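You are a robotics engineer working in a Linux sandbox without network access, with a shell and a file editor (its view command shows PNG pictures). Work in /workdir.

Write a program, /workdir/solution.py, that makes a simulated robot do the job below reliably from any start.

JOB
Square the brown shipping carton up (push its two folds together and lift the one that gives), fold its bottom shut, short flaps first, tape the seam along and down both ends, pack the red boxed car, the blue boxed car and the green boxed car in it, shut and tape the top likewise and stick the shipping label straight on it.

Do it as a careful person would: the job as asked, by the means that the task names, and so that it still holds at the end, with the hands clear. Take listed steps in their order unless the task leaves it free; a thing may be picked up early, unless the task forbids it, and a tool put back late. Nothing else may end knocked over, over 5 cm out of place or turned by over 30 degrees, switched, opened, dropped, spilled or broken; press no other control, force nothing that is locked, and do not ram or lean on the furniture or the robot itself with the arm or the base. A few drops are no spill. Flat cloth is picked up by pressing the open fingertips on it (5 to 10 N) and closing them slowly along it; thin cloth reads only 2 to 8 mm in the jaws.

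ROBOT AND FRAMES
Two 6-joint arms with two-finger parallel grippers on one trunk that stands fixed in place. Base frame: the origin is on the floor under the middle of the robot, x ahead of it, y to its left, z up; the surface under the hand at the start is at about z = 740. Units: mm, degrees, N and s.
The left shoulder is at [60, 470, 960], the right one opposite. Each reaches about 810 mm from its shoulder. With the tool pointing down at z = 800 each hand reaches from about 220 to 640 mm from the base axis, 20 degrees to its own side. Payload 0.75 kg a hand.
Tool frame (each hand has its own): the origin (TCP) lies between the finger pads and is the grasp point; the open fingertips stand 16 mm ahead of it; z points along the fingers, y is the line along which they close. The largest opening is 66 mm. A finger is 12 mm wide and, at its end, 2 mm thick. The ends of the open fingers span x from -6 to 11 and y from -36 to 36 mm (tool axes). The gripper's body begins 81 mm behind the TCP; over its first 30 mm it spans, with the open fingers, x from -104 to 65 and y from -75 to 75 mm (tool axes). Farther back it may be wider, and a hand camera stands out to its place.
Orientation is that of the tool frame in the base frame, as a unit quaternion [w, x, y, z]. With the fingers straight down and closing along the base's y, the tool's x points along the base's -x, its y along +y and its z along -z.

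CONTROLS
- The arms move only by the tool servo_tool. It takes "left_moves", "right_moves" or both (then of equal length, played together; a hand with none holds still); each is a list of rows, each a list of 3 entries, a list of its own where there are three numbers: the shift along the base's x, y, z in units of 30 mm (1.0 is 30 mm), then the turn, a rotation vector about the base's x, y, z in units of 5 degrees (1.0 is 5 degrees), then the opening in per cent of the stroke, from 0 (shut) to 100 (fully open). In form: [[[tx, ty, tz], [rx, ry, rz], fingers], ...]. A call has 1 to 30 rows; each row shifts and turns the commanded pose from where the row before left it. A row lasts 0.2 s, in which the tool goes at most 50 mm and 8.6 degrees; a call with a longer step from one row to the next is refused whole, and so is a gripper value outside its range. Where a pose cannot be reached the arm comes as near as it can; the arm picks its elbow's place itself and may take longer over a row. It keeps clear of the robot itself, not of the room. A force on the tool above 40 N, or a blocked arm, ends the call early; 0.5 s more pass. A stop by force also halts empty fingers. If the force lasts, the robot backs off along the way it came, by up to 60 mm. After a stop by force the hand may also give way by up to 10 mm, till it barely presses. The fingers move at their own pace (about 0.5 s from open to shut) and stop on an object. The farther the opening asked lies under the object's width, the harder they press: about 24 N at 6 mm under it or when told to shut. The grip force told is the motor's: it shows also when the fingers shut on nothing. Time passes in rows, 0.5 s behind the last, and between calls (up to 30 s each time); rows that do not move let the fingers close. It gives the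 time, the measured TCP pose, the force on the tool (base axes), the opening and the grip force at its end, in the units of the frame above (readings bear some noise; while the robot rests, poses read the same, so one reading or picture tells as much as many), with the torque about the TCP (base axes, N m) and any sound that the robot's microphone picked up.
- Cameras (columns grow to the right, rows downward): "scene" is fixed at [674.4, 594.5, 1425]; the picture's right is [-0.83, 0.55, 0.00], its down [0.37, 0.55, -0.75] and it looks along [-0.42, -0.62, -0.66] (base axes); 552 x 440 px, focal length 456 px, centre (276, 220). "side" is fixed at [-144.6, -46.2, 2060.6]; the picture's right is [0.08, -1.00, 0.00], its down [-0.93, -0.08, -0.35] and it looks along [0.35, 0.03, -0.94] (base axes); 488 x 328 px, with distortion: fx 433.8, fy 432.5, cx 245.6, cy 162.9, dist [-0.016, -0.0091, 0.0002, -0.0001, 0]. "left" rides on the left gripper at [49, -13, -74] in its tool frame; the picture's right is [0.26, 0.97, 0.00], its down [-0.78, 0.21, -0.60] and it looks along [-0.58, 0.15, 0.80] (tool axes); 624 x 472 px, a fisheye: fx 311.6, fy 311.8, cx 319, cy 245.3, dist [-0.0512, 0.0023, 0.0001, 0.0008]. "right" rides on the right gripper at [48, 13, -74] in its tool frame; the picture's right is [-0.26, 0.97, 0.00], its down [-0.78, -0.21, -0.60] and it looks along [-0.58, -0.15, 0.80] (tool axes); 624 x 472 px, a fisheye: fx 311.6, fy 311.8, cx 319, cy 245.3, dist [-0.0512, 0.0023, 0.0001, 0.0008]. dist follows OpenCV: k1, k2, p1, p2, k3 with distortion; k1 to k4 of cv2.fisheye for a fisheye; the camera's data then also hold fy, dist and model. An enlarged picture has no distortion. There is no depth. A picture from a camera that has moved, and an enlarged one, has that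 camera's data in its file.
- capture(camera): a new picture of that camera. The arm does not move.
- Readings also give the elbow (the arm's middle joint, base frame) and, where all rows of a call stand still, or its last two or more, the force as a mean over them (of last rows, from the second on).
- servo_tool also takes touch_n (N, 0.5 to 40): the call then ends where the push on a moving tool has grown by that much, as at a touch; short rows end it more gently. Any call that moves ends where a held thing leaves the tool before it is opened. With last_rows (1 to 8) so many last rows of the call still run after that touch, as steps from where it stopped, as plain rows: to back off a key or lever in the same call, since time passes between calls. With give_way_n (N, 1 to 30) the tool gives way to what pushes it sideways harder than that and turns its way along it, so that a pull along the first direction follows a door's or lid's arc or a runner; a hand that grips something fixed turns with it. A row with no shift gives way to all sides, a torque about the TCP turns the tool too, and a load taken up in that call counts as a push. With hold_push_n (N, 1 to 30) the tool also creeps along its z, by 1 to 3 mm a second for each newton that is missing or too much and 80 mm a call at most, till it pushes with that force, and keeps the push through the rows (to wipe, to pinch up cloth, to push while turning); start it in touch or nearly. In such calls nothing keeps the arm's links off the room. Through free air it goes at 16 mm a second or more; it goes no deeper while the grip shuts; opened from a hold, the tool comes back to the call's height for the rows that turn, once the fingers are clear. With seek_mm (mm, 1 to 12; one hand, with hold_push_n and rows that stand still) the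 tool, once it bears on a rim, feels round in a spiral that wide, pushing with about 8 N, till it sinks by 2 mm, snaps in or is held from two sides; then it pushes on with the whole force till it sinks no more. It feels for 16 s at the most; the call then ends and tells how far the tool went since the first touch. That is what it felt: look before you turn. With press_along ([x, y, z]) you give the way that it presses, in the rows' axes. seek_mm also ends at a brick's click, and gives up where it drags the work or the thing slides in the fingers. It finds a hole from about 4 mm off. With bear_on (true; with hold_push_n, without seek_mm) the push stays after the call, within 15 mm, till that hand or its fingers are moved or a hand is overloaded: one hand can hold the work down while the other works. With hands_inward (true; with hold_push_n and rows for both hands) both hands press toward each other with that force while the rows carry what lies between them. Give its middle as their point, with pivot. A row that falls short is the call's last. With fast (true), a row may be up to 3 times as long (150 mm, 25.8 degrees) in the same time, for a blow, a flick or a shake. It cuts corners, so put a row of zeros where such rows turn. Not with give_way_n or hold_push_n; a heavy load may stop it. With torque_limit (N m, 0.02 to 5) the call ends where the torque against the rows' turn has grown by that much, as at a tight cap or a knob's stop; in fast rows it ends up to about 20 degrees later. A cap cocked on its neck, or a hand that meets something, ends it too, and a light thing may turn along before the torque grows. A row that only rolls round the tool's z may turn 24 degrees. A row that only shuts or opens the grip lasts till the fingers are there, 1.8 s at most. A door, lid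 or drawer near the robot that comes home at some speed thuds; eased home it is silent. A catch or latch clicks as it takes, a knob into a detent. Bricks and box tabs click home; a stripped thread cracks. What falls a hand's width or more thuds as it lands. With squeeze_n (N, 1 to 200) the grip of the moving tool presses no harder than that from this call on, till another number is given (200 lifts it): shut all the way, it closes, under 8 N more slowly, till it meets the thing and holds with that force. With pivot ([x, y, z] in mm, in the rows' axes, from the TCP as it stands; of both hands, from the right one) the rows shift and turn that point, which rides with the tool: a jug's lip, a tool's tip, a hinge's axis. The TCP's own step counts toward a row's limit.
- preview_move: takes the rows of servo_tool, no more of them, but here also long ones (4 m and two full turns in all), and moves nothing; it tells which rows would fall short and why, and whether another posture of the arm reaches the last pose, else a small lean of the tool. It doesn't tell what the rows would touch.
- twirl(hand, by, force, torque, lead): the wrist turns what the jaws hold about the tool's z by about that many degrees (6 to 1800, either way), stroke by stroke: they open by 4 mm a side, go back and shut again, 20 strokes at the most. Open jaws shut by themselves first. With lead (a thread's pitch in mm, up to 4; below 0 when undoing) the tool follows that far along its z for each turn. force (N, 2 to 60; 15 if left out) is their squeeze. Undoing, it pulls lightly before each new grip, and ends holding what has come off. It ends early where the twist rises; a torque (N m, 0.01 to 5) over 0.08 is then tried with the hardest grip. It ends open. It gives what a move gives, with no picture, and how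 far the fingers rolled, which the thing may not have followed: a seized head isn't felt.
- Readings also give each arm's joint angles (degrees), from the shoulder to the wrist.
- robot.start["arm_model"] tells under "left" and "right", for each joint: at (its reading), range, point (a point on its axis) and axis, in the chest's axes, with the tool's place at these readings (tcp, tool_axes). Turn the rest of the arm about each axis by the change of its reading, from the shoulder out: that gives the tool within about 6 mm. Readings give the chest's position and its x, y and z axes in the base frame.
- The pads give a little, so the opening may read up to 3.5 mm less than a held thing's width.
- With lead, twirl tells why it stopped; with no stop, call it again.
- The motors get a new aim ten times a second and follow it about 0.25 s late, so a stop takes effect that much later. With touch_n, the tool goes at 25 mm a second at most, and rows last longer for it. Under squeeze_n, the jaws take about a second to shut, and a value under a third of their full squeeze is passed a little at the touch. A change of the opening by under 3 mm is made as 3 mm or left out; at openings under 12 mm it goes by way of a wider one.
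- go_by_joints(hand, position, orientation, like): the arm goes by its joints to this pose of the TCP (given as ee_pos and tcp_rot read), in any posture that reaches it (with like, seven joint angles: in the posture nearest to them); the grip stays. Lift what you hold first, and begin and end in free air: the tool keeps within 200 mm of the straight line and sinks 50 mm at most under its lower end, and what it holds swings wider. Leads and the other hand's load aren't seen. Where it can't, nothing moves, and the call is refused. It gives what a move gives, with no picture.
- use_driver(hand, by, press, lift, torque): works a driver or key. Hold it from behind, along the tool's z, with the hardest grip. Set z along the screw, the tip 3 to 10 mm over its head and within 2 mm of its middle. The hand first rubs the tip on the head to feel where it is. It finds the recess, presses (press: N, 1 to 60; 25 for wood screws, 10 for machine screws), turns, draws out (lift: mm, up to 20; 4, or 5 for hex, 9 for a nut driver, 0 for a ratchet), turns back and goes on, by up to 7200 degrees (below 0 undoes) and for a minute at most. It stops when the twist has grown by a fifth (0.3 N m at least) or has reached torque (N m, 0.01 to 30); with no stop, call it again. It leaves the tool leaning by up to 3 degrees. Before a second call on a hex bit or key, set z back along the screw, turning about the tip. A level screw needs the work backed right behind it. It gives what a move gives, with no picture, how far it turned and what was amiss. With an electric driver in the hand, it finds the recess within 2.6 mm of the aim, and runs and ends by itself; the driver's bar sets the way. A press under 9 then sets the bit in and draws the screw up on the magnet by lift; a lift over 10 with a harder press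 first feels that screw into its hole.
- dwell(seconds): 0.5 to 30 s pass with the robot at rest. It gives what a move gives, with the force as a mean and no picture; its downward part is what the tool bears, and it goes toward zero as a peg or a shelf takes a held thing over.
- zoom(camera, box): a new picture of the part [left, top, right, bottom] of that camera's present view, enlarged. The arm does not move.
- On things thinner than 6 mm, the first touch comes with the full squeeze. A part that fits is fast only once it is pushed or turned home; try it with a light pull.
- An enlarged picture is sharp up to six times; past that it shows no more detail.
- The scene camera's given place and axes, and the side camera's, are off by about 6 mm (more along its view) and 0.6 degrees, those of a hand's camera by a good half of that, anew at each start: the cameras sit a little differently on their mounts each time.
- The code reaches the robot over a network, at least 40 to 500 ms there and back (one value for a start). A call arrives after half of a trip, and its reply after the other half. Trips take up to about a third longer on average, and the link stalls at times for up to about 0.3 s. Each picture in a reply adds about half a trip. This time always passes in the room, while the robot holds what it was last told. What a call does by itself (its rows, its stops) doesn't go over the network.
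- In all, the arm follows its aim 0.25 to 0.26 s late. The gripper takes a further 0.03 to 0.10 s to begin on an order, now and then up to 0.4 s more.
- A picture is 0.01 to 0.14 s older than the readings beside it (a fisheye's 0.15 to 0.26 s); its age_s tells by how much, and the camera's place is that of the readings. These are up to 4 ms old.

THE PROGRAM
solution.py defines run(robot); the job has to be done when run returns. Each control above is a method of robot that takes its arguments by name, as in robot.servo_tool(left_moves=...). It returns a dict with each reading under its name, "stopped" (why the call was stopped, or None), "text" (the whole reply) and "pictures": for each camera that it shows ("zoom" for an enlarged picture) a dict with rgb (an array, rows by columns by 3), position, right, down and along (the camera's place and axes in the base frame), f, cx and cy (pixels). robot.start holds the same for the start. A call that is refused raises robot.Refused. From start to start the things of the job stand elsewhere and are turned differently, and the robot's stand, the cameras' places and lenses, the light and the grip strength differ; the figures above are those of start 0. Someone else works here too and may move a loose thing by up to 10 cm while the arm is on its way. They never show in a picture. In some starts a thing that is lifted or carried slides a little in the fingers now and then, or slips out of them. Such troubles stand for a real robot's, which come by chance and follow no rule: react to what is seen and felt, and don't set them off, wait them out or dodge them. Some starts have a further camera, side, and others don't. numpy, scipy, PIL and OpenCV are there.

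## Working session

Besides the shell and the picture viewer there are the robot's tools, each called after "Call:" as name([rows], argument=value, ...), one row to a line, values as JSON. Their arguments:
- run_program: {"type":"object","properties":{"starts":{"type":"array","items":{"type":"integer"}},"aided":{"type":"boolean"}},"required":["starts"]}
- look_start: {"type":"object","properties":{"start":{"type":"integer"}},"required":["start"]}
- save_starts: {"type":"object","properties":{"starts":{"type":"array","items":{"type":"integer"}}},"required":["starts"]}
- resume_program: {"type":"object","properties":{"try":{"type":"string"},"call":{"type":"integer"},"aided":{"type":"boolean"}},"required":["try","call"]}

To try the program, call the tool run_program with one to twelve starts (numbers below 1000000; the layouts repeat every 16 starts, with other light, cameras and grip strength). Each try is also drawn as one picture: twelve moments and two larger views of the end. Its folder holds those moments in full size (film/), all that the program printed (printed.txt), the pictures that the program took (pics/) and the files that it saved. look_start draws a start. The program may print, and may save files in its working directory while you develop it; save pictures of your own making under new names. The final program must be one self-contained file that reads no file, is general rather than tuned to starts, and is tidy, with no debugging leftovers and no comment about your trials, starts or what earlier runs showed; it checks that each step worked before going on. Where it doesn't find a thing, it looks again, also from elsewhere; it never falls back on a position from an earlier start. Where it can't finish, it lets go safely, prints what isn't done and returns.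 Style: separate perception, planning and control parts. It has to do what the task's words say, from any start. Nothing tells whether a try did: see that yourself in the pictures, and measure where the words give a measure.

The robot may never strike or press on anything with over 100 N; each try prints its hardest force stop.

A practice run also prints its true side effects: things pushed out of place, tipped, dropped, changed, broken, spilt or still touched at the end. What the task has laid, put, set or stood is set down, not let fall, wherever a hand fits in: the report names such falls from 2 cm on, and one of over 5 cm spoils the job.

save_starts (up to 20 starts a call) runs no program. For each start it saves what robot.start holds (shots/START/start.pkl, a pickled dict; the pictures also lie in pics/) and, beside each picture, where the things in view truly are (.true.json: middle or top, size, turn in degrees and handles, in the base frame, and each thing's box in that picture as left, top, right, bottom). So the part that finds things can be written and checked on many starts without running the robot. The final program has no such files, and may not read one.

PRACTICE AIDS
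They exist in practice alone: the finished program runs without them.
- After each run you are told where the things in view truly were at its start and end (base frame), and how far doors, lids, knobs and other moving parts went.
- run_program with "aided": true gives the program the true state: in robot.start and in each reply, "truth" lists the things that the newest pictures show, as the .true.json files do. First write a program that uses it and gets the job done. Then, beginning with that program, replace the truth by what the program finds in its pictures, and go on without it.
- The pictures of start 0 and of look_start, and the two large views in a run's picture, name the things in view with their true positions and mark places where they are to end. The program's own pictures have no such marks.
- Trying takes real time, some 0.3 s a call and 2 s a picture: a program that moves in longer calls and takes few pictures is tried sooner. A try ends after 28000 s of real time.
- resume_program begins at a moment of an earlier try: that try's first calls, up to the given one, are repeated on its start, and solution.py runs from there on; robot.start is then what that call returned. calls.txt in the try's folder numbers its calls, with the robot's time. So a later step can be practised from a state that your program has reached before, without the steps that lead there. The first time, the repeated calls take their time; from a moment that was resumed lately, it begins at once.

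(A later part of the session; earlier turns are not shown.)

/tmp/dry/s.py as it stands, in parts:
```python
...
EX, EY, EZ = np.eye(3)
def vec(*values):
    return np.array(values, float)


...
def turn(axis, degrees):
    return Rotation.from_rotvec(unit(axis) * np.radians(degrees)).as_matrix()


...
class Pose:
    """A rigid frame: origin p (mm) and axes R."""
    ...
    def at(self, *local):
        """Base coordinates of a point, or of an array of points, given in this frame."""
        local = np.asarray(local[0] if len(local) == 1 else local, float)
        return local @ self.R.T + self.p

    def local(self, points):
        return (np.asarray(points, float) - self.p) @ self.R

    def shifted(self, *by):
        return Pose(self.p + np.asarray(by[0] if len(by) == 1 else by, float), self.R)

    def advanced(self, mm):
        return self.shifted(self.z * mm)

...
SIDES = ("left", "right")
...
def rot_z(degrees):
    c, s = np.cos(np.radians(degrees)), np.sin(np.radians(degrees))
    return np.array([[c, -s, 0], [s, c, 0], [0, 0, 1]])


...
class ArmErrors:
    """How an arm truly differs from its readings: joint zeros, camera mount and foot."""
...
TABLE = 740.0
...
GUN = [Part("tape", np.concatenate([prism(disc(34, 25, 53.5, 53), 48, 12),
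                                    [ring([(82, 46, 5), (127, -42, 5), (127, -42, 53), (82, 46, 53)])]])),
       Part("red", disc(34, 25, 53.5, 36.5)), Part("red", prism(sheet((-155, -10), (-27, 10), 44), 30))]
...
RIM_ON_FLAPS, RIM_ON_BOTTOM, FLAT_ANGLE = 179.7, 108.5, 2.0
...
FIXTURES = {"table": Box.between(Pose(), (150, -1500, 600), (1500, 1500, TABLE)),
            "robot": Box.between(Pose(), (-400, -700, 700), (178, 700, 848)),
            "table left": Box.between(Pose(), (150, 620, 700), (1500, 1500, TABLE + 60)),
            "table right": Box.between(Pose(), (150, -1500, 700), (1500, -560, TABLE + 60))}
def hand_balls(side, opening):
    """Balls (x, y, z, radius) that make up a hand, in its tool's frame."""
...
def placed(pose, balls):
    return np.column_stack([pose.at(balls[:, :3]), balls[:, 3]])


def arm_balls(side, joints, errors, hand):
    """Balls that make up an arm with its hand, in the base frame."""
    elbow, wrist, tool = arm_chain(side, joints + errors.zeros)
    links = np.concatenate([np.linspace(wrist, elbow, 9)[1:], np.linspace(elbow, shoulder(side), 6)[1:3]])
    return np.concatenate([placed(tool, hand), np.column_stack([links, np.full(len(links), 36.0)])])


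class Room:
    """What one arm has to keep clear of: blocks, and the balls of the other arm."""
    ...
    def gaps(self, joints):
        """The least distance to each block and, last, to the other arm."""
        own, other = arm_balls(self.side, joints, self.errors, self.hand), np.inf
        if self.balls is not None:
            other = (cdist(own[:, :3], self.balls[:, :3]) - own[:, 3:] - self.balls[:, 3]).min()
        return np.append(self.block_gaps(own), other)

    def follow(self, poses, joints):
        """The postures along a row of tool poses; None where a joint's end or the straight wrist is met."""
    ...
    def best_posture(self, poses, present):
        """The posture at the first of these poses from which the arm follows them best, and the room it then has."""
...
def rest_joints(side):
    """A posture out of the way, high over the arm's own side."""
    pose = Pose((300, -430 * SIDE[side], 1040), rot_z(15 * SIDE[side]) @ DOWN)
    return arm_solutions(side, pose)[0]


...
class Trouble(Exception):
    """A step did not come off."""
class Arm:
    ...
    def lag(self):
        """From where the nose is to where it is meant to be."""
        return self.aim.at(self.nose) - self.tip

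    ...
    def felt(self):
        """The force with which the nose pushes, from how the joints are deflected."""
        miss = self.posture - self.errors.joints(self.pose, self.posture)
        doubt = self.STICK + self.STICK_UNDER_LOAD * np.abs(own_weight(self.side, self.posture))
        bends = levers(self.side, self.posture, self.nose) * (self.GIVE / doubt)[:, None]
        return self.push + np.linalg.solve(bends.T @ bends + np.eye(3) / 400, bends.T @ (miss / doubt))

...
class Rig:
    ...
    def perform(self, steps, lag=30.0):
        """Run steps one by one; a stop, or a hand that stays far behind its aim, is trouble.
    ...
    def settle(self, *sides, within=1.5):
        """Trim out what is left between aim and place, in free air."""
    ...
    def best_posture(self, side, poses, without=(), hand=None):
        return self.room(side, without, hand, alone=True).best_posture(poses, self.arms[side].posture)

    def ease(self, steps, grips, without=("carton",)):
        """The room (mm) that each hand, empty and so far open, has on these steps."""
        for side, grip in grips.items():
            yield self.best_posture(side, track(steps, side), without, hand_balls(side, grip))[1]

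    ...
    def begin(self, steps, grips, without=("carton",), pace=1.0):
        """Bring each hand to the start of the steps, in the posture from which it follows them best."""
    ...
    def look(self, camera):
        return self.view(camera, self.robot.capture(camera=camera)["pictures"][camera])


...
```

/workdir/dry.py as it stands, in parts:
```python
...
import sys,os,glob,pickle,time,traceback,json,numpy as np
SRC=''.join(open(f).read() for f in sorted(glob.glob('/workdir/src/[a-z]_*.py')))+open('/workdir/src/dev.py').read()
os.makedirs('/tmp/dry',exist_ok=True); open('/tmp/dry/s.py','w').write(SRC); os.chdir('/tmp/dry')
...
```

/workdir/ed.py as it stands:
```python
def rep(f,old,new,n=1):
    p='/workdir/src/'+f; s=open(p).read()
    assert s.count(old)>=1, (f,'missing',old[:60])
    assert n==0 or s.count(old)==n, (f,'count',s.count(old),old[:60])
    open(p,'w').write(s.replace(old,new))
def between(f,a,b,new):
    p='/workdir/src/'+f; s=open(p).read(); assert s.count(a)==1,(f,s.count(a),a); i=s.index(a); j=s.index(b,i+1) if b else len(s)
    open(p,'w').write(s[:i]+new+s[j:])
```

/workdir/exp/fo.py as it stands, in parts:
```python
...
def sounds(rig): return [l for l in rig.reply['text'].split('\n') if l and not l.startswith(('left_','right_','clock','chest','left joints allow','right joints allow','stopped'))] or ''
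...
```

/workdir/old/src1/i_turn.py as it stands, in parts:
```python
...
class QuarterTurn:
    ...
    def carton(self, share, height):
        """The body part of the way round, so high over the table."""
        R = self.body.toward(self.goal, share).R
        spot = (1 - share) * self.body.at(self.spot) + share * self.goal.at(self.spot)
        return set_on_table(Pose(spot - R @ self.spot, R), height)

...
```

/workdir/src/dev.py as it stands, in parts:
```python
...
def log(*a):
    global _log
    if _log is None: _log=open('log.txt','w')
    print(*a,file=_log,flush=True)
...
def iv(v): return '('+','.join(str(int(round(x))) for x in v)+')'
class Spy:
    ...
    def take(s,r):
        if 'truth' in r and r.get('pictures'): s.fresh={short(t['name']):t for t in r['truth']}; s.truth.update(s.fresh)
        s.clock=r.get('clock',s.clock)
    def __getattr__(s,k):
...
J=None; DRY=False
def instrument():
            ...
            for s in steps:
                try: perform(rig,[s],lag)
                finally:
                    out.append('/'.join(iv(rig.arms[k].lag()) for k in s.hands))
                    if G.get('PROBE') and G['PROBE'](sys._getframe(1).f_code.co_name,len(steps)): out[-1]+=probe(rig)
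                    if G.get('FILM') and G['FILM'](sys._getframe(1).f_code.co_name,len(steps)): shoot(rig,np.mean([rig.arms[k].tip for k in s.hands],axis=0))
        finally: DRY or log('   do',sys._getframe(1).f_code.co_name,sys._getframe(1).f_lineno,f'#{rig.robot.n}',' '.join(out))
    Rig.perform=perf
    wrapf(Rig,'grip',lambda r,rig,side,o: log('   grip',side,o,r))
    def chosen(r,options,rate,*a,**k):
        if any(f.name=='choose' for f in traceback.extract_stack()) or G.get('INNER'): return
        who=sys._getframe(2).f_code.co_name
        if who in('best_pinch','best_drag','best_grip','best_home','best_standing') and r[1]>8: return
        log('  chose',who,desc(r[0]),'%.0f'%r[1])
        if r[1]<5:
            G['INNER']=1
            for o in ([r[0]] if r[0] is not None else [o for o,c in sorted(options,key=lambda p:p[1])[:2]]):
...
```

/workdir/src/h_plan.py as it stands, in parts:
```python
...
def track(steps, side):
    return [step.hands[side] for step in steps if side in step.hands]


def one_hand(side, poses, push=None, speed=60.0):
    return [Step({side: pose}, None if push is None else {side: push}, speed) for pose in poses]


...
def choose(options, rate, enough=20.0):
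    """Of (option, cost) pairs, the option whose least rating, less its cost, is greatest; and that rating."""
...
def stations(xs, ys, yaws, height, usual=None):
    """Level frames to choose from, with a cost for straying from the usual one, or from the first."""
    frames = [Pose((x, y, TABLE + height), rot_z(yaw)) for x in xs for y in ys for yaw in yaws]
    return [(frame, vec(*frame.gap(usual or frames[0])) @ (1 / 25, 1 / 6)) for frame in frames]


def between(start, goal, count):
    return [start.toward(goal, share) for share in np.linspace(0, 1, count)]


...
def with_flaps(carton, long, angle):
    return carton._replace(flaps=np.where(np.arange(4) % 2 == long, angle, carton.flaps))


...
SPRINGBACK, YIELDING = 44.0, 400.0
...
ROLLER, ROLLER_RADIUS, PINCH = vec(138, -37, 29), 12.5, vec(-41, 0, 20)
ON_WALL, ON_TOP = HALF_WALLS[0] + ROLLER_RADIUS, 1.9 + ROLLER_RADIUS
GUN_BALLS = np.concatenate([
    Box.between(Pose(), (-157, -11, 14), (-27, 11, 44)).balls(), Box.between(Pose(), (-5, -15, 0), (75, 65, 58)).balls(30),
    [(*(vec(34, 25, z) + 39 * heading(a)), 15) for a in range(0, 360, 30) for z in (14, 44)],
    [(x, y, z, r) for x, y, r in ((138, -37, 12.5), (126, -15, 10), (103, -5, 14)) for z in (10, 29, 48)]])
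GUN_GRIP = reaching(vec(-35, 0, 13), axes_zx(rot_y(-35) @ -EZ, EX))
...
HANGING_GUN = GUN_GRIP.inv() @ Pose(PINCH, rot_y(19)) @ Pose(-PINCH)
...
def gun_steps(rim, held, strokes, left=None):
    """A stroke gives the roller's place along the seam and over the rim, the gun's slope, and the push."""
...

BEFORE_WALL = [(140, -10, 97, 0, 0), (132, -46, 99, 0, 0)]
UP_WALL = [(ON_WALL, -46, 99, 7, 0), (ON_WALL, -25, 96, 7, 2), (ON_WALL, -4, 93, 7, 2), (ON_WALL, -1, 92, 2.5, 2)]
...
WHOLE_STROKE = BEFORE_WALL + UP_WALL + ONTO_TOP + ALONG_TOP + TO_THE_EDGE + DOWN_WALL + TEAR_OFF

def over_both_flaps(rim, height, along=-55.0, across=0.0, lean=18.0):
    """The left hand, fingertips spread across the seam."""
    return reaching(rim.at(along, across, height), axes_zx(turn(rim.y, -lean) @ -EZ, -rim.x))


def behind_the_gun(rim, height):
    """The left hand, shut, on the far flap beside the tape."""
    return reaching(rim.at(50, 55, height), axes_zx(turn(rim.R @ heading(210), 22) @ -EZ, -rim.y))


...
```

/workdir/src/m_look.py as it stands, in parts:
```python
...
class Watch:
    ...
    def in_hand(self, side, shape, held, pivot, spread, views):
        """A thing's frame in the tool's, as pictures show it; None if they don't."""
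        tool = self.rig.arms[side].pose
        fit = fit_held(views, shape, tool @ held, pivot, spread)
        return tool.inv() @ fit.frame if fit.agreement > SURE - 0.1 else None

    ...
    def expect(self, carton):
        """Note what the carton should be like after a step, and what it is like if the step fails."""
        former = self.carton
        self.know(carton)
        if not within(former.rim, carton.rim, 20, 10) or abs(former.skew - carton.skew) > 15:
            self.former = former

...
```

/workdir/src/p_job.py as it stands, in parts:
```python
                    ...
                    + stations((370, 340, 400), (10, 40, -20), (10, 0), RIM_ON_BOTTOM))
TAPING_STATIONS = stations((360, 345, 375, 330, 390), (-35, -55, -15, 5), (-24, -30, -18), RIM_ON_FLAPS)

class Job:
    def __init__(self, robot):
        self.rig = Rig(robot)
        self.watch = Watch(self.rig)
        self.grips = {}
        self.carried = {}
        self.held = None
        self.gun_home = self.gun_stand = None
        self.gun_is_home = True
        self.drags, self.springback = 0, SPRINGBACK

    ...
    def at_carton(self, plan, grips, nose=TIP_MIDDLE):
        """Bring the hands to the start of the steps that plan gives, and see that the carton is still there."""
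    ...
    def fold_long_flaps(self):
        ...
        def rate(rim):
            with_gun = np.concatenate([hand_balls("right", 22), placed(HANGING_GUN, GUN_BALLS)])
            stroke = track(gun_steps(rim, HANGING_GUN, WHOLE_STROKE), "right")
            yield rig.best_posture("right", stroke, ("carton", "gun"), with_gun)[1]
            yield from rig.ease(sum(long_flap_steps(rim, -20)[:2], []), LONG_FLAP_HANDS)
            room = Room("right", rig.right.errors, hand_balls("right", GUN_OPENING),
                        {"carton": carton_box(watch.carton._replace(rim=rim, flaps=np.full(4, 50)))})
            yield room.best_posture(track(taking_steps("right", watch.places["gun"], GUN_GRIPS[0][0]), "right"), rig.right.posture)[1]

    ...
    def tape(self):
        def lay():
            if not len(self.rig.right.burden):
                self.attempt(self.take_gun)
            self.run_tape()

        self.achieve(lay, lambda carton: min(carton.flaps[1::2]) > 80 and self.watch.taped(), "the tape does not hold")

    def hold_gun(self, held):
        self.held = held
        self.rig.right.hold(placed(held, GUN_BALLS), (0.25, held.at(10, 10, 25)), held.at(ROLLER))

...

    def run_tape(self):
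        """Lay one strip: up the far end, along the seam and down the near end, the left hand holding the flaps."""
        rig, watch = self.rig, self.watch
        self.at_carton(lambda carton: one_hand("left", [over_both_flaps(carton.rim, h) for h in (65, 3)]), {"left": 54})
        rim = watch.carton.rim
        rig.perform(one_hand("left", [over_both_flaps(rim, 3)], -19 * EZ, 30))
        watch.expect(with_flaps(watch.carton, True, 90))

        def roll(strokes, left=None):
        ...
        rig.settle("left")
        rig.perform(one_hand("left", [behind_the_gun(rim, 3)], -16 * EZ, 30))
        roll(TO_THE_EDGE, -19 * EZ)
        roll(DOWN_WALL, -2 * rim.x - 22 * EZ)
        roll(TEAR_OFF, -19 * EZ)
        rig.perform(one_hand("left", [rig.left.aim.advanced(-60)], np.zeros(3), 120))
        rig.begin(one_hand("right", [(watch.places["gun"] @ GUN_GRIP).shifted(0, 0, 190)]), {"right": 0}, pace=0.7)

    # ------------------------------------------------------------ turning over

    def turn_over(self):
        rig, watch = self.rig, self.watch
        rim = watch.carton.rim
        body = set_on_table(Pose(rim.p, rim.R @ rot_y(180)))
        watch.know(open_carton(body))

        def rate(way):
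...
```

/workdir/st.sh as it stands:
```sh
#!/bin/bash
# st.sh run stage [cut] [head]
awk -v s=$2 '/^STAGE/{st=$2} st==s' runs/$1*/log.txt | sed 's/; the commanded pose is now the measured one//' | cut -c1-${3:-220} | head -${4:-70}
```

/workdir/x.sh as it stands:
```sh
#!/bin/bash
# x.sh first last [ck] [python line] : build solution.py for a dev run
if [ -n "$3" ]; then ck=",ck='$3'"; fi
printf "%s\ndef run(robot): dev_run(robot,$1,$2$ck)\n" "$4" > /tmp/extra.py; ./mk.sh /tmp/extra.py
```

```bash
cd /workdir && cp -r src old/src_$(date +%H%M) && cat > /tmp/e.py <<'E'
from ed import *
between('src/h_plan.py','BEFORE_WALL = [','def over_both_flaps','''# The flatter the gun points at an end wall, the less the push there pries it out of the pads.
GUN_SLOPES = [((far, near), (115 - far) / 2 + (near - 27) / 1.5) for far in (115, 110, 105, 99) for near in (27, 32, 37)]
Stroke = namedtuple("Stroke", "before_far onto_far up_far off_far onto_top along_top to_edge onto_near down_near tear_off")


def tape_stroke(far, near, push=10.0):
    """The parts of one strip, with the gun's slope at the two end walls and the push on them."""
    return Stroke(
        before_far=[(136, -10, far - 4, 0, 0), (128, -46, far, 0, 0)],
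        onto_far=[(ON_WALL, -46, far, 0, 0), (ON_WALL, -38, far, push, 1)],
        up_far=[(ON_WALL, -25, far, push, 2), (ON_WALL, -7, far, push, 2)],
        off_far=[(ON_WALL, -1, far, 2.5, 2)],
        onto_top=[(ON_WALL, -3, far - 8, 2.5, 2), (115, 10, 94, 2, 2), (110, 18, 88, 2, 2), (93, 18, 84, 2, 1),
                  (93, ON_TOP, 82, 1.5, -9), (45, ON_TOP, 78, 1.5, -10), (45, ON_TOP, 78, 0.5, -10)],
        along_top=[(-10, ON_TOP, 63, 1.2, -10), (-55, ON_TOP, 52, 1, -10)],
        to_edge=[(-85, ON_TOP, 50, 1, -9), (-100, ON_TOP, 48, 1, -5), (-113, 13, 40, 1, -2), (-123, 4, near + 3, 1, -2),
                 (-124, -6, near, 1, -2)],
        onto_near=[(-ON_WALL, -6, near, 0, -1), (-ON_WALL, 0, near, -push - 1, -1)],
        down_near=[(-ON_WALL, -30, near, -push - 1, -2), (-ON_WALL, -47, near, -push - 1, -2)],
        tear_off=[(-121, -38, near + 4, 0, 0), (-150, -15, 45, 0, 0), (-160, 25, 62, 0, 0), (-166, 62, 68, 0, 0)])


def gun_swing(gun, lag, rim):
    """From the roller's lag at an end wall: how far the gun has swung in the pads, and how far that sinks the roller."""
    way = np.cross(gun.z, gun.at(ROLLER) - gun.at(PINCH))
    swing = (lag @ rim.x) / (way @ rim.x)
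    return Pose(PINCH, rot_z(np.degrees(swing))) @ Pose(-PINCH), (lag - swing * way)[2]


''')
rep('src/h_plan.py','''rim.at(50, 55, height)''','''rim.at(20, 30, height)''')
rep('src/p_job.py','''stations((360, 345, 375, 330, 390), (-35, -55, -15, 5), (-24, -30, -18), RIM_ON_FLAPS)''','''stations((350, 335, 365, 380), (-55, -35, -70, -15), (-30, -34, -26, -21), RIM_ON_FLAPS)''')
rep('src/p_job.py','''            with_gun = np.concatenate([hand_balls("right", 22), placed(HANGING_GUN, GUN_BALLS)])
            stroke = track(gun_steps(rim, HANGING_GUN, WHOLE_STROKE), "right")
            yield rig.best_posture("right", stroke, ("carton", "gun"), with_gun)[1]
''','''            yield self.stroke_room(rim, HANGING_GUN, GUN_SLOPES[0][0])
            yield from rig.ease(one_hand("left", [behind_the_gun(rim, 40), behind_the_gun(rim, 3)]), {"left": 0})
''')
between('src/p_job.py','    def run_tape(self):','    # ------------------------------------------------------------ turning over','''    def stroke_room(self, rim, held, slopes):
        hand = np.concatenate([hand_balls("right", 22), placed(held, GUN_BALLS)])
        steps = gun_steps(rim, held, sum(tape_stroke(*slopes), []))
        return self.rig.best_posture("right", track(steps, "right"), ("carton", "gun"), hand)[1]

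    def best_stroke(self, rim):
        slopes, _ = choose(GUN_SLOPES, lambda slopes: [self.stroke_room(rim, self.held, slopes)], 10)
        if slopes is None:
            raise Trouble("the seam is out of reach")
        return tape_stroke(*slopes, self.wall_push)

    def run_tape(self):
        """Lay one strip: up the far end, along the seam and down the near end, the left hand holding the flaps."""
        rig, watch, arm = self.rig, self.watch, self.rig.right
        self.at_carton(lambda carton: one_hand("left", [over_both_flaps(carton.rim, h) for h in (65, 3)]), {"left": 54})
        rim = watch.carton.rim
        rig.perform(one_hand("left", [over_both_flaps(rim, 3)], -19 * EZ, 30))
        watch.expect(with_flaps(watch.carton, True, 90))

        def roll(part, left=None, raised=0.0):
            rig.sounds = ""
            rig.perform(gun_steps(rim.shifted(0, 0, raised), self.held, part, left), lag=38)
            return rig.sounds

        def roll_on_wall(onto, along, left):
            return roll(onto, left) + roll(along, left, gun_swing(arm.pose @ self.held, arm.lag(), rim)[1])

        rig.begin(gun_steps(rim, self.held, self.best_stroke(rim).before_far), {"right": 0}, pace=0.7)
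        held = watch.in_hand("right", GUN, self.held, PINCH, (3, 0, 4, 0, 6, 2), [rig.look(side) for side in SIDES])
        self.hold_gun(held or self.held)
        stroke = self.best_stroke(rim)
        rig.begin(gun_steps(rim, self.held, sum(stroke, [])), {"right": 0}, pace=0.7)
        roll(stroke.before_far[1:])
        heard = roll_on_wall(stroke.onto_far, stroke.up_far, 3.5 * rim.x - 22 * EZ) + roll(stroke.off_far, -19 * EZ)
        if "rip" not in heard:
            raise Trouble("the tape does not catch")
        self.hold_gun(self.held @ gun_swing(arm.pose @ self.held, arm.lag(), rim)[0])
        heard += roll(stroke.onto_top)

        rig.perform(one_hand("left", [rig.left.aim.advanced(-60)], np.zeros(3), 120))
        rig.begin(one_hand("left", [behind_the_gun(rim, 60).shifted(80 * rim.y), behind_the_gun(rim, 3)]), {"left": 0})
        heard += roll(stroke.along_top)
        rig.perform(one_hand("left", [behind_the_gun(rim, 30)], speed=100))
        rig.settle("left")
        rig.perform(one_hand("left", [behind_the_gun(rim, 3)], -16 * EZ, 30))
        heard += roll(stroke.to_edge, -19 * EZ)
        last = roll_on_wall(stroke.onto_near, stroke.down_near, -3.5 * rim.x - 22 * EZ)
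        roll(stroke.tear_off, -19 * EZ)
        rig.perform(one_hand("left", [rig.left.aim.advanced(-60)], np.zeros(3), 120))
        rig.begin(one_hand("right", [(watch.places["gun"] @ GUN_GRIP).shifted(0, 0, 190)]), {"right": 0}, pace=0.7)

''')
rep('src/p_job.py','''self.drags, self.springback = 0, SPRINGBACK''','''self.drags, self.springback, self.wall_push = 0, SPRINGBACK, 10.0''')
rep('src/p_job.py','''min(carton.flaps[1::2]) > 80 and''','''min(carton.flaps[1::2]) > 65 and''')
rep('src/dev.py',"""log('   grip',side,o,r))""","""log('   grip',side,o,r,'%.1fN'%rig.robot.force[side]))""")
rep('src/dev.py',"""        s.clock=r.get('clock',s.clock)""","""        s.clock=r.get('clock',s.clock); s.force={k:r.get(k+'_finger_force',0) for k in SIDES}""")
E
python3 /tmp/e.py; cat > /tmp/gl.py <<'E'
def probe(rig):
    job=J; rim=job.watch.carton.rim; snd='r'*rig.sounds.count('rip')+'S'*rig.sounds.count('snap'); s=''
    rig.robot.capture(camera='right'); t=rig.robot.fresh.get('red tape gun')
    if t:
        c,h=(job.gauge.at(vec(*p)) for p in (t['centre'],t['handles'][0])); d=rim.R.T@(c-h); sl=np.degrees(np.arctan2(-d[2],d[0]))+9.8
        R=turn(rim.y,sl); ro=rim.local(h)+rim.R.T@(R@rim.x*(138+93.5)+R@EZ*-37); s='s%.0f %s'%(sl,iv(ro[::2]))
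    log('  G aim',iv(rim.local(rig.right.aim.at(rig.right.nose))[::2]),'lag',iv(rim.R.T@rig.right.lag()),s,'op%.1f'%rig.right.opening,'F%.1f'%(rig.right.felt()@rim.x),'L',iv(rim.R.T@rig.left.lag()),snd)
    return ''
PROBE=lambda who,n: who=='roll' and abs(J.watch.carton.rim.local(J.rig.right.tip)[0])>84
E
grep STAGE runs/107_start33/log.txt; cat dr.sh; cat > /tmp/r3.py <<'E'
from t6 import *
hand=np.concatenate([hand_balls("right", 22), placed(HANGING_GUN, GUN_BALLS)])
for h,x in ((RIM_ON_FLAPS,340),(RIM_ON_BOTTOM,375)):
    rim=Pose((x,-55,TABLE+h),rot_z(-30)); S=tape_stroke(115,27); R=Room('right',ArmErrors('right'),hand,dict(FIXTURES)); P=track(gun_steps(rim,HANGING_GUN,sum(S,[])),'right')
    q,sc=R.best_posture(P,rest_joints('right')); Q=R.follow(P,q); print(sc)
    for L,g in ((over_both_flaps(rim,3),54),(behind_the_gun(rim,60).shifted(80*rim.y),0),(behind_the_gun(rim,3),0)):
        ql=Room('left',ArmErrors('left'),hand_balls('left',g),dict(FIXTURES)).best_posture([L],rest_joints('left'))[0]
        R2=Room('right',ArmErrors('right'),hand,dict(FIXTURES),arm_balls('left',ql,ArmErrors('left'),hand_balls('left',g)))
        print(' '.join('%d:%.0f'%(s[0],R2.gaps(q)[-1]) for s,q in zip(sum(S,[]),Q)))
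E
python3 /tmp/r3.py
```

```text
STAGE 0 finding the things call 0 clock 0.0 cpu 1
STAGE 1 making room call 57 clock 149.7 cpu 35
STAGE 2 squaring the carton up call 68 clock 173.2 cpu 42
STAGE 3 folding the bottom's short flaps call 176 clock 404.4 cpu 57
STAGE 4 folding the bottom's long flaps call 200 clock 460.0 cpu 62
STAGE 5 taping the bottom call 247 clock 572.6 cpu 69
STAGE 6 turning the carton over call 395 clock 910.7 cpu 86
STAGE 7 packing the red car call 469 clock 1080.7 cpu 101
STAGE 8 packing the blue car call 499 clock 1141.2 cpu 106
STAGE 9 packing the green car call 534 clock 1210.2 cpu 110
STAGE 10 folding the top's short flaps call 564 clock 1273.2 cpu 115
STAGE 11 folding the top's long flaps call 607 clock 1370.1 cpu 122
STAGE 12 taping the top call 651 clock 1474.9 cpu 130
#!/bin/bash
# dr.sh a b [cut] [flags] : dry runs on two cores
m=$(( ($1+$2)/2 )); export OMP_NUM_THREADS=1 OPENBLAS_NUM_THREADS=1; python3 dry.py $1:$m $4 > /tmp/d1.txt & python3 dry.py $m:$2 $4 > /tmp/d2.txt; wait; cat /tmp/d1.txt /tmp/d2.txt | cut -c1-${3:-330} | head -90Traceback (most recent call last):
  File "/tmp/e.py", line 2, in <module>
    between('src/h_plan.py','BEFORE_WALL = [','def over_both_flaps','''# The flatter the gun points at an end wall, the less the push there pries it out of the pads.
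    ~~~~~~~^^^^^^^^^^^^^^^^^^^^^^^^^^^^^^^^^^^^^^^^^^^^^^^^^^^^^^^^^^^^^^^^^^^^^^^^^^^^^^^^^^^^^^^^^^^^^^^^^^^^^^^^^^^^^^^^^^^^^^^^^^^^^^^^^^^^^^^^^^^^^^^^^^^^^^^^^^
    GUN_SLOPES = [((far, near), (115 - far) / 2 + (near - 27) / 1.5) for far in (115, 110, 105, 99) for near in (27, 32, 37)]
    ^^^^^^^^^^^^^^^^^^^^^^^^^^^^^^^^^^^^^^^^^^^^^^^^^^^^^^^^^^^^^^^^^^^^^^^^^^^^^^^^^^^^^^^^^^^^^^^^^^^^^^^^^^^^^^^^^^^^^^^^^
    ...<26 lines>...
    
    
    ''')
    ^^^^
  File "/workdir/ed.py", line 7, in between
    p='/workdir/src/'+f; s=open(p).read(); assert s.count(a)==1,(f,s.count(a),a); i=s.index(a); j=s.index(b,i+1) if b else len(s)
                           ~~~~^^^
FileNotFoundError: [Errno 2] No such file or directory: '/workdir/src/src/h_plan.py'
Traceback (most recent call last):
  File "/tmp/r3.py", line 4, in <module>
    rim=Pose((x,-55,TABLE+h),rot_z(-30)); S=tape_stroke(115,27); R=Room('right',ArmErrors('right'),hand,dict(FIXTURES)); P=track(gun_steps(rim,HANGING_GUN,sum(S,[])),'right')
                                            ^^^^^^^^^^^
NameError: name 'tape_stroke' is not defined
```

```bash
cd /workdir && sed -i "s#'src/#'#g" /tmp/e.py && python3 /tmp/e.py && python3 /tmp/r3.py
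```

```text
26.940712897331988
136:175 128:174 116:163 116:160 116:158 116:155 116:155 116:150 115:122 110:104 93:80 93:77 45:21 45:21 -10:-37 -55:-47 -85:-48 -100:-47 -113:-24 -123:-2 -124:-1 -116:-9 -116:-7 -116:-13 -116:-7 -121:-14 -150:-6 -160:-27 -166:-41
136:148 128:162 116:155 116:150 116:143 116:133 116:131 116:132 115:125 110:114 93:98 93:95 45:62 45:62 -10:53 -55:66 -85:86 -100:94 -113:104 -123:121 -124:127 -116:122 -116:121 -116:128 -116:135 -121:128 -150:120 -160:103 -166:104
136:101 128:105 116:94 116:91 116:86 116:82 116:80 116:81 115:64 110:50 93:32 93:28 45:8 45:8 -10:-24 -55:12 -85:18 -100:28 -113:45 -123:65 -124:69 -116:62 -116:63 -116:62 -116:66 -121:61 -150:62 -160:52 -166:67
11.461155569379892
136:175 128:174 116:163 116:160 116:158 116:155 116:155 116:150 115:122 110:104 93:80 93:77 45:21 45:21 -10:-37 -55:-47 -85:-48 -100:-47 -113:-24 -123:-2 -124:-1 -116:-9 -116:-7 -116:-13 -116:-7 -121:-14 -150:-6 -160:-27 -166:-43
136:148 128:162 116:155 116:150 116:143 116:133 116:131 116:132 115:125 110:114 93:98 93:95 45:62 45:62 -10:53 -55:66 -85:86 -100:94 -113:104 -123:121 -124:127 -116:122 -116:121 -116:128 -116:135 -121:128 -150:120 -160:103 -166:104
136:101 128:105 116:94 116:91 116:86 116:82 116:80 116:81 115:64 110:50 93:32 93:28 45:8 45:8 -10:-24 -55:12 -85:18 -100:28 -113:45 -123:65 -124:69 -116:62 -116:63 -116:62 -116:66 -121:61 -150:62 -160:52 -166:66
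```

```bash
cd /workdir && cat > /tmp/e.py <<'E'
from ed import *
rep('h_plan.py','rim.at(20, 30, height)','rim.at(28, 35, height)')
rep('h_plan.py','(-55, ON_TOP, 52, 1, -10)','(-58, ON_TOP, 52, 1, -10)')
rep('p_job.py','self.best_stroke(rim).before_far), {"right": 0}, pace=0.7)','sum(self.best_stroke(rim), [])), {"right": 0}, pace=0.7)')
rep('p_job.py','''        rig.begin(gun_steps(rim, self.held, sum(stroke, [])), {"right": 0}, pace=0.7)
        roll(stroke.before_far[1:])
''','''        roll(stroke.before_far)
        rig.settle("right")
''')
E
python3 /tmp/e.py; sed -i 's/job=J; rim=/job=J; rim=/' /tmp/gl.py; ./x.sh 4 5 107 "$(cat /tmp/gl.py)"; python3 -c "import solution"; grep -n "gauge" src/dev.py | cut -c1-120 | tail -3
```

```text
146:        if 'inside' in T: t=J.gauge@Pose(T['inside']['top'],rot_z(T['inside']['yaw'])); s+=f" err{iv((r[0].rim.p-t.p
165:    job=J=Job(robot); job.gauge=Pose()
176:            c=robot.truth['carton']; fl=lowest_wall(job.watch.carton); job.gauge=fl@Pose(c['centre'][:2]+[740],rot_z
```

Call:
resume_program(try="107_start33", call=200, aided=true)

```text
start 33: the program ran to its end; ended at 759 s after 150 calls; force stops 0; side effects: none; picture: runs/111_start33/film.png
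truly, at the start (base frame, mm): brown shipping carton middle [495.0, 66.0, 742.0], turned -103.0 degrees; red boxed car middle [405.0, 366.0, 761.0], turned -53.0 degrees; brown shipping carton inside top [449.0, 76.0, 816.0], turned -103.0 degrees; blue boxed car middle [659.0, 246.0, 761.0], turned -18.0 degrees; green boxed car middle [543.0, 374.0, 761.0], turned -80.0 degrees; shipping label middle [643.0, -376.0, 815.0], turned -59.0 degrees; brown shipping carton back bottom flap middle [375.0, -56.0, 751.0], turned to 0.0 degrees (shut 90.0, open 0.0); brown shipping carton back wall middle [463.0, -76.0, 751.0], turned to 178.0 degrees (shut 90.0, open 0.0); brown shipping carton front bottom flap middle [407.0, 86.0, 742.0], turned to 0.0 degrees (shut 90.0, open 0.0); brown shipping carton left bottom flap middle [417.0, 112.0, 748.0], turned to 0.0 degrees (shut 90.0, open 0.0); brown shipping carton back top flap middle [551.0, -95.0, 751.0], turned to 0.0 degrees (shut 90.0, open 0.0); brown shipping carton left wall middle [501.0, 93.0, 748.0], turned to 2.0 degrees (shut 90.0, open 0.0); brown shipping carton front top flap middle [583.0, 46.0, 742.0], turned to 0.0 degrees (shut 90.0, open 0.0); brown shipping carton left top flap middle [585.0, 74.0, 748.0], turned to 0.0 degrees (shut 90.0, open 0.0); red tape gun middle [402.0, -348.0, 769.0], turned -70.0 degrees
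truly, at the end (base frame, mm): brown shipping carton middle [319.0, -111.0, 866.0], turned -30.0 degrees; red boxed car middle [405.0, 366.0, 761.0], turned -53.0 degrees; brown shipping carton inside top [356.0, -47.0, 914.0], turned -30.0 degrees; blue boxed car middle [659.0, 246.0, 761.0], turned -18.0 degrees; green boxed car middle [543.0, 374.0, 761.0], turned -80.0 degrees; shipping label middle [643.0, -376.0, 815.0], turned -59.0 degrees; red tape gun middle [404.0, -351.0, 769.0], turned -70.0 degrees; brown shipping carton left bottom flap middle [301.0, -15.0, 916.0], turned to 90.0 degrees (shut 90.0, open 0.0); brown shipping carton left wall middle [269.0, 4.0, 866.0], turned to 89.4 degrees (shut 90.0, open 0.0); brown shipping carton front top flap middle [319.0, -111.0, 776.0], turned to 0.3 degrees (shut 90.0, open 0.0); brown shipping carton right wall middle [445.0, -98.0, 866.0], turned to 89.4 degrees (shut 90.0, open 0.0); brown shipping carton front bottom flap middle [338.0, -79.0, 920.0], turned to 90.2 degrees (shut 90.0, open 0.0); brown shipping carton right top flap middle [444.0, -98.0, 780.0], turned to 1.1 degrees (shut 90.0, open 0.0); brown shipping carton back bottom flap middle [376.0, -15.0, 919.0], turned to 90.3 degrees (shut 90.0, open 0.0); brown shipping carton left top flap middle [269.0, 4.0, 780.0], turned to 0.3 degrees (shut 90.0, open 0.0); brown shipping carton back wall middle [395.0, 17.0, 866.0], turned to 90.6 degrees (shut 90.0, open 0.0)
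truly, parts that move: brown shipping carton back bottom flap turns from 90 (shut) to 0 (open) degrees: 0 at the start, -0.9 to 90.3 on the way, 90.3 at the end; brown shipping carton back wall turns from 90 (shut) to 0 (open) degrees: 178 at the start, 45 to 178 on the way, 90.6 at the end; brown shipping carton front bottom flap turns from 90 (shut) to 0 (open) degrees: 0 at the start, 0 to 90.3 on the way, 90.2 at the end; brown shipping carton left bottom flap turns from 90 (shut) to 0 (open) degrees: 0 at the start, -11.1 to 134.6 on the way, 90 at the end; brown shipping carton back top flap turns from 90 (shut) to 0 (open) degrees: 0 at the start, -1.3 to 2.2 on the way, 1.4 at the end; brown shipping carton left wall turns from 90 (shut) to 0 (open) degrees: 2 at the start, 2 to 135 on the way, 89.4 at the end; brown shipping carton front top flap turns from 90 (shut) to 0 (open) degrees: 0 at the start, -2.2 to 2.4 on the way, 0.3 at the end; brown shipping carton left top flap turns from 90 (shut) to 0 (open) degrees: 0 at the start, 0 to 0.7 on the way, 0.3 at the end
```

```bash
cd /workdir && ./st.sh 111_start33 5 | cut -c1-170 | grep -v "do roll" | tail -50; cat tv.py
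```

```text
   do lift 2183 #257 (-1,0,2)
  fit carton_stayed card 0260l (355,-57,920)-31 d [ 3.4 -0.4  0.2] a0.82 
   do run_tape 2527 #261 (3,-1,-1)
  chose best_stroke [115 27] 10
  fit in_hand tape 0267l,0268r (548,-152,1016)163 d [ 3.4  3.3 -5.2  0.1] a0.63 err(30,13,-14) 1 tilt85
  chose best_stroke [115 27] 10
  G aim (136,-10) lag (-1,1,6) s110 (143,-16) op21.8 F-1.0 L (3,1,-1) 
  G aim (128,-46) lag (-2,0,2) s114 (135,-48) op21.8 F0.0 L (3,1,-1) 
  G aim (116,-46) lag (0,0,3) s115 (120,-49) op21.8 F-0.3 L (3,1,-1) 
    ! 278 servo_tool  ['heard: rip']
  G aim (116,-38) lag (20,-4,-4) s110 (118,-46) op23.4 F-8.5 L (3,1,-1) r
    ! 280 servo_tool  ['heard: rip']
  G aim (116,-13) lag (21,-6,-13) s109 (119,-13) op23.2 F-6.3 L (3,1,-1) r
  G aim (116,5) lag (21,-5,-7) s109 (117,0) op23.2 F-6.3 L (3,1,-1) r
  G aim (116,-1) lag (8,-4,-9) s113 (118,2) op22.1 F-0.2 L (3,1,-1) 
  G aim (116,-3) lag (0,-2,0) s108 (117,-3) op22.0 F-3.4 L (3,1,-1) 
  G aim (115,10) lag (7,-3,-2) s96 (108,12) op22.0 F0.1 L (3,1,-1) 
  G aim (110,18) lag (11,-5,0) s92 (94,19) op21.8 F0.3 L (3,1,-1) 
    ! 293 servo_tool  ['heard: rip']
  G aim (93,14) lag (7,-5,0) s87 (78,16) op21.8 F0.4 L (3,0,-1) r
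    ! 295 servo_tool  ['heard: rip']
   do run_tape 2550 #297 (-2,-1,1)
    ! 301 servo_tool  ['heard: rip, rip, rip']
    ! 302 servo_tool  ['heard: rip, rip']
   do run_tape 2553 #303 (1,1,-3)
    ! 307 servo_tool  ['heard: rip']
   do run_tape 2555 #307 (2,0,-1)
    ! 308 servo_tool  ['heard: rip']
  G aim (-85,14) lag (1,3,6) s47 (-79,15) op23.0 F-2.3 L (2,1,-1) r
    ! 310 servo_tool  ['heard: rip']
  G aim (-100,14) lag (12,3,8) s53 (-121,4) op21.8 F-0.0 L (2,1,-1) rr
  G aim (-113,13) lag (7,2,6) s45 (-130,2) op21.8 F-0.5 L (2,1,-1) rr
  G aim (-123,4) lag (8,2,10) s35 (-140,-13) op21.8 F0.1 L (2,1,-1) rr
  G aim (-124,-6) lag (8,1,10) s33 (-141,-23) op21.8 F0.4 L (2,1,-1) rr
  G aim (-116,-6) lag (1,1,10) s31 (-125,-23) op21.8 F-0.5 L (2,1,-1) 
    ! 320 servo_tool  ['heard: rip']
  G aim (-116,0) lag (-13,0,3) s35 (-120,-20) op22.7 F7.6 L (2,1,-1) r
  G aim (-116,-11) lag (-17,-2,7) s36 (-118,-36) op23.1 F6.4 L (2,1,-1) 
    ! 324 servo_tool  ['heard: rip']
  G aim (-116,-28) lag (-17,-2,3) s37 (-119,-51) op23.1 F6.3 L (2,1,-1) r
  G aim (-121,-38) lag (3,0,5) s40 (-144,-60) op23.1 F0.2 L (2,1,-1) 
  G aim (-150,-15) lag (-1,0,5) s55 (-173,-32) op23.1 F-0.4 L (2,1,-1) 
    ! 330 servo_tool  ['heard: snap']
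  G aim (-160,25) lag (1,-1,5) s71 (-186,16) op23.1 F0.1 L (2,1,-1) S
  G aim (-166,62) lag (-1,-1,3) s77 (-191,57) op23.1 F-1.2 L (2,1,-1) S
   do run_tape 2559 #334 (0,1,0)
  carton 0338l,0340l (354,-50,920)-31 d (2,7,0) (80,88,80,90) skew2 a0.77 | bbf=90.3 fbf=90.2 lbf=90 lw=89.4 rbf=90 rtf=1.3 err(0,-1) -0
   do set_down 2190 #347 (0,1,-1)
   do set_down 2194 #349 (-1,-1,0)
END call 350 clock 758.7 cpu 18
"""tv.py run:call ... : pictures taken after taping, with the patches' votes"""
from tl import *
ims=[]
for a in sys.argv[1:]:
    run,n=a.split(':'); n=int(n); fs=[f for f in sorted(glob.glob(f'runs/{run}*/v*.view')) if n<=int(os.path.basename(f)[1:5])<n+6][:3]; V=[read_view(f) for f in fs]
    later=[f for f in sorted(glob.glob(f'runs/{run}*/v*.view')) if int(os.path.basename(f)[1:5])>n+2]; rim=read_view(later[0]).extra['carton'].rim if later else V[0].extra['carton'].rim
    print(a,[v.name for v in V],[[round(mean_vote(facing_views([v],P.mean(0),o),'tape',P),2) for v in V] for P,o in tape_patches(rim)])
    for v in V:
        c=v.pixels(rim.at(0,0,-20)); im=cv2.getRectSubPix(v.rgb,(300,260),tuple(map(float,c))); im=cv2.resize(im,None,fx=1.5,fy=1.5,interpolation=cv2.INTER_CUBIC); im=(255*(im/255)**.8).astype(np.uint8); cv2.putText(im,run[-2:]+v.name,(3,12),0,.45,(255,255,0)); ims.append(im)
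grid(ims,4)
```

```bash
cd /workdir && python3 tv.py 111_start33:337; ls runs/111_start33/*.view | tail -4; grep -n -A8 "def tape_patches" src/*.py
```

```text
111_start33:337 ['v0338left', 'v0340left', 'v0342left'] [[0.97, 0.62, 0.98], [0.0, 0.0, 0.95]]
runs/111_start33/v0268right.view
runs/111_start33/v0338left.view
runs/111_start33/v0340left.view
runs/111_start33/v0342left.view
src/d_shape.py:225:def tape_patches(rim):
src/d_shape.py-226-    """Points that tape must cover, on the seam and on the end at -x, each with the direction that they face."""
src/d_shape.py-227-    return [(rim.at(lattice(range(-95, 96, 10), (-10, 0, 10), [2])), rim.z),
src/d_shape.py-228-            (rim.at(lattice([-HALF_WALLS[0]], (-10, 0, 10), range(-30, -9, 4))), -rim.x)]
src/d_shape.py-229-
src/d_shape.py-230-
src/d_shape.py-231-def best_shift(views, carton):
src/d_shape.py-232-    """The carton, shifted by rough steps to where the pictures support it best."""
src/d_shape.py-233-    shape = carton_shape(*carton[1:])
```

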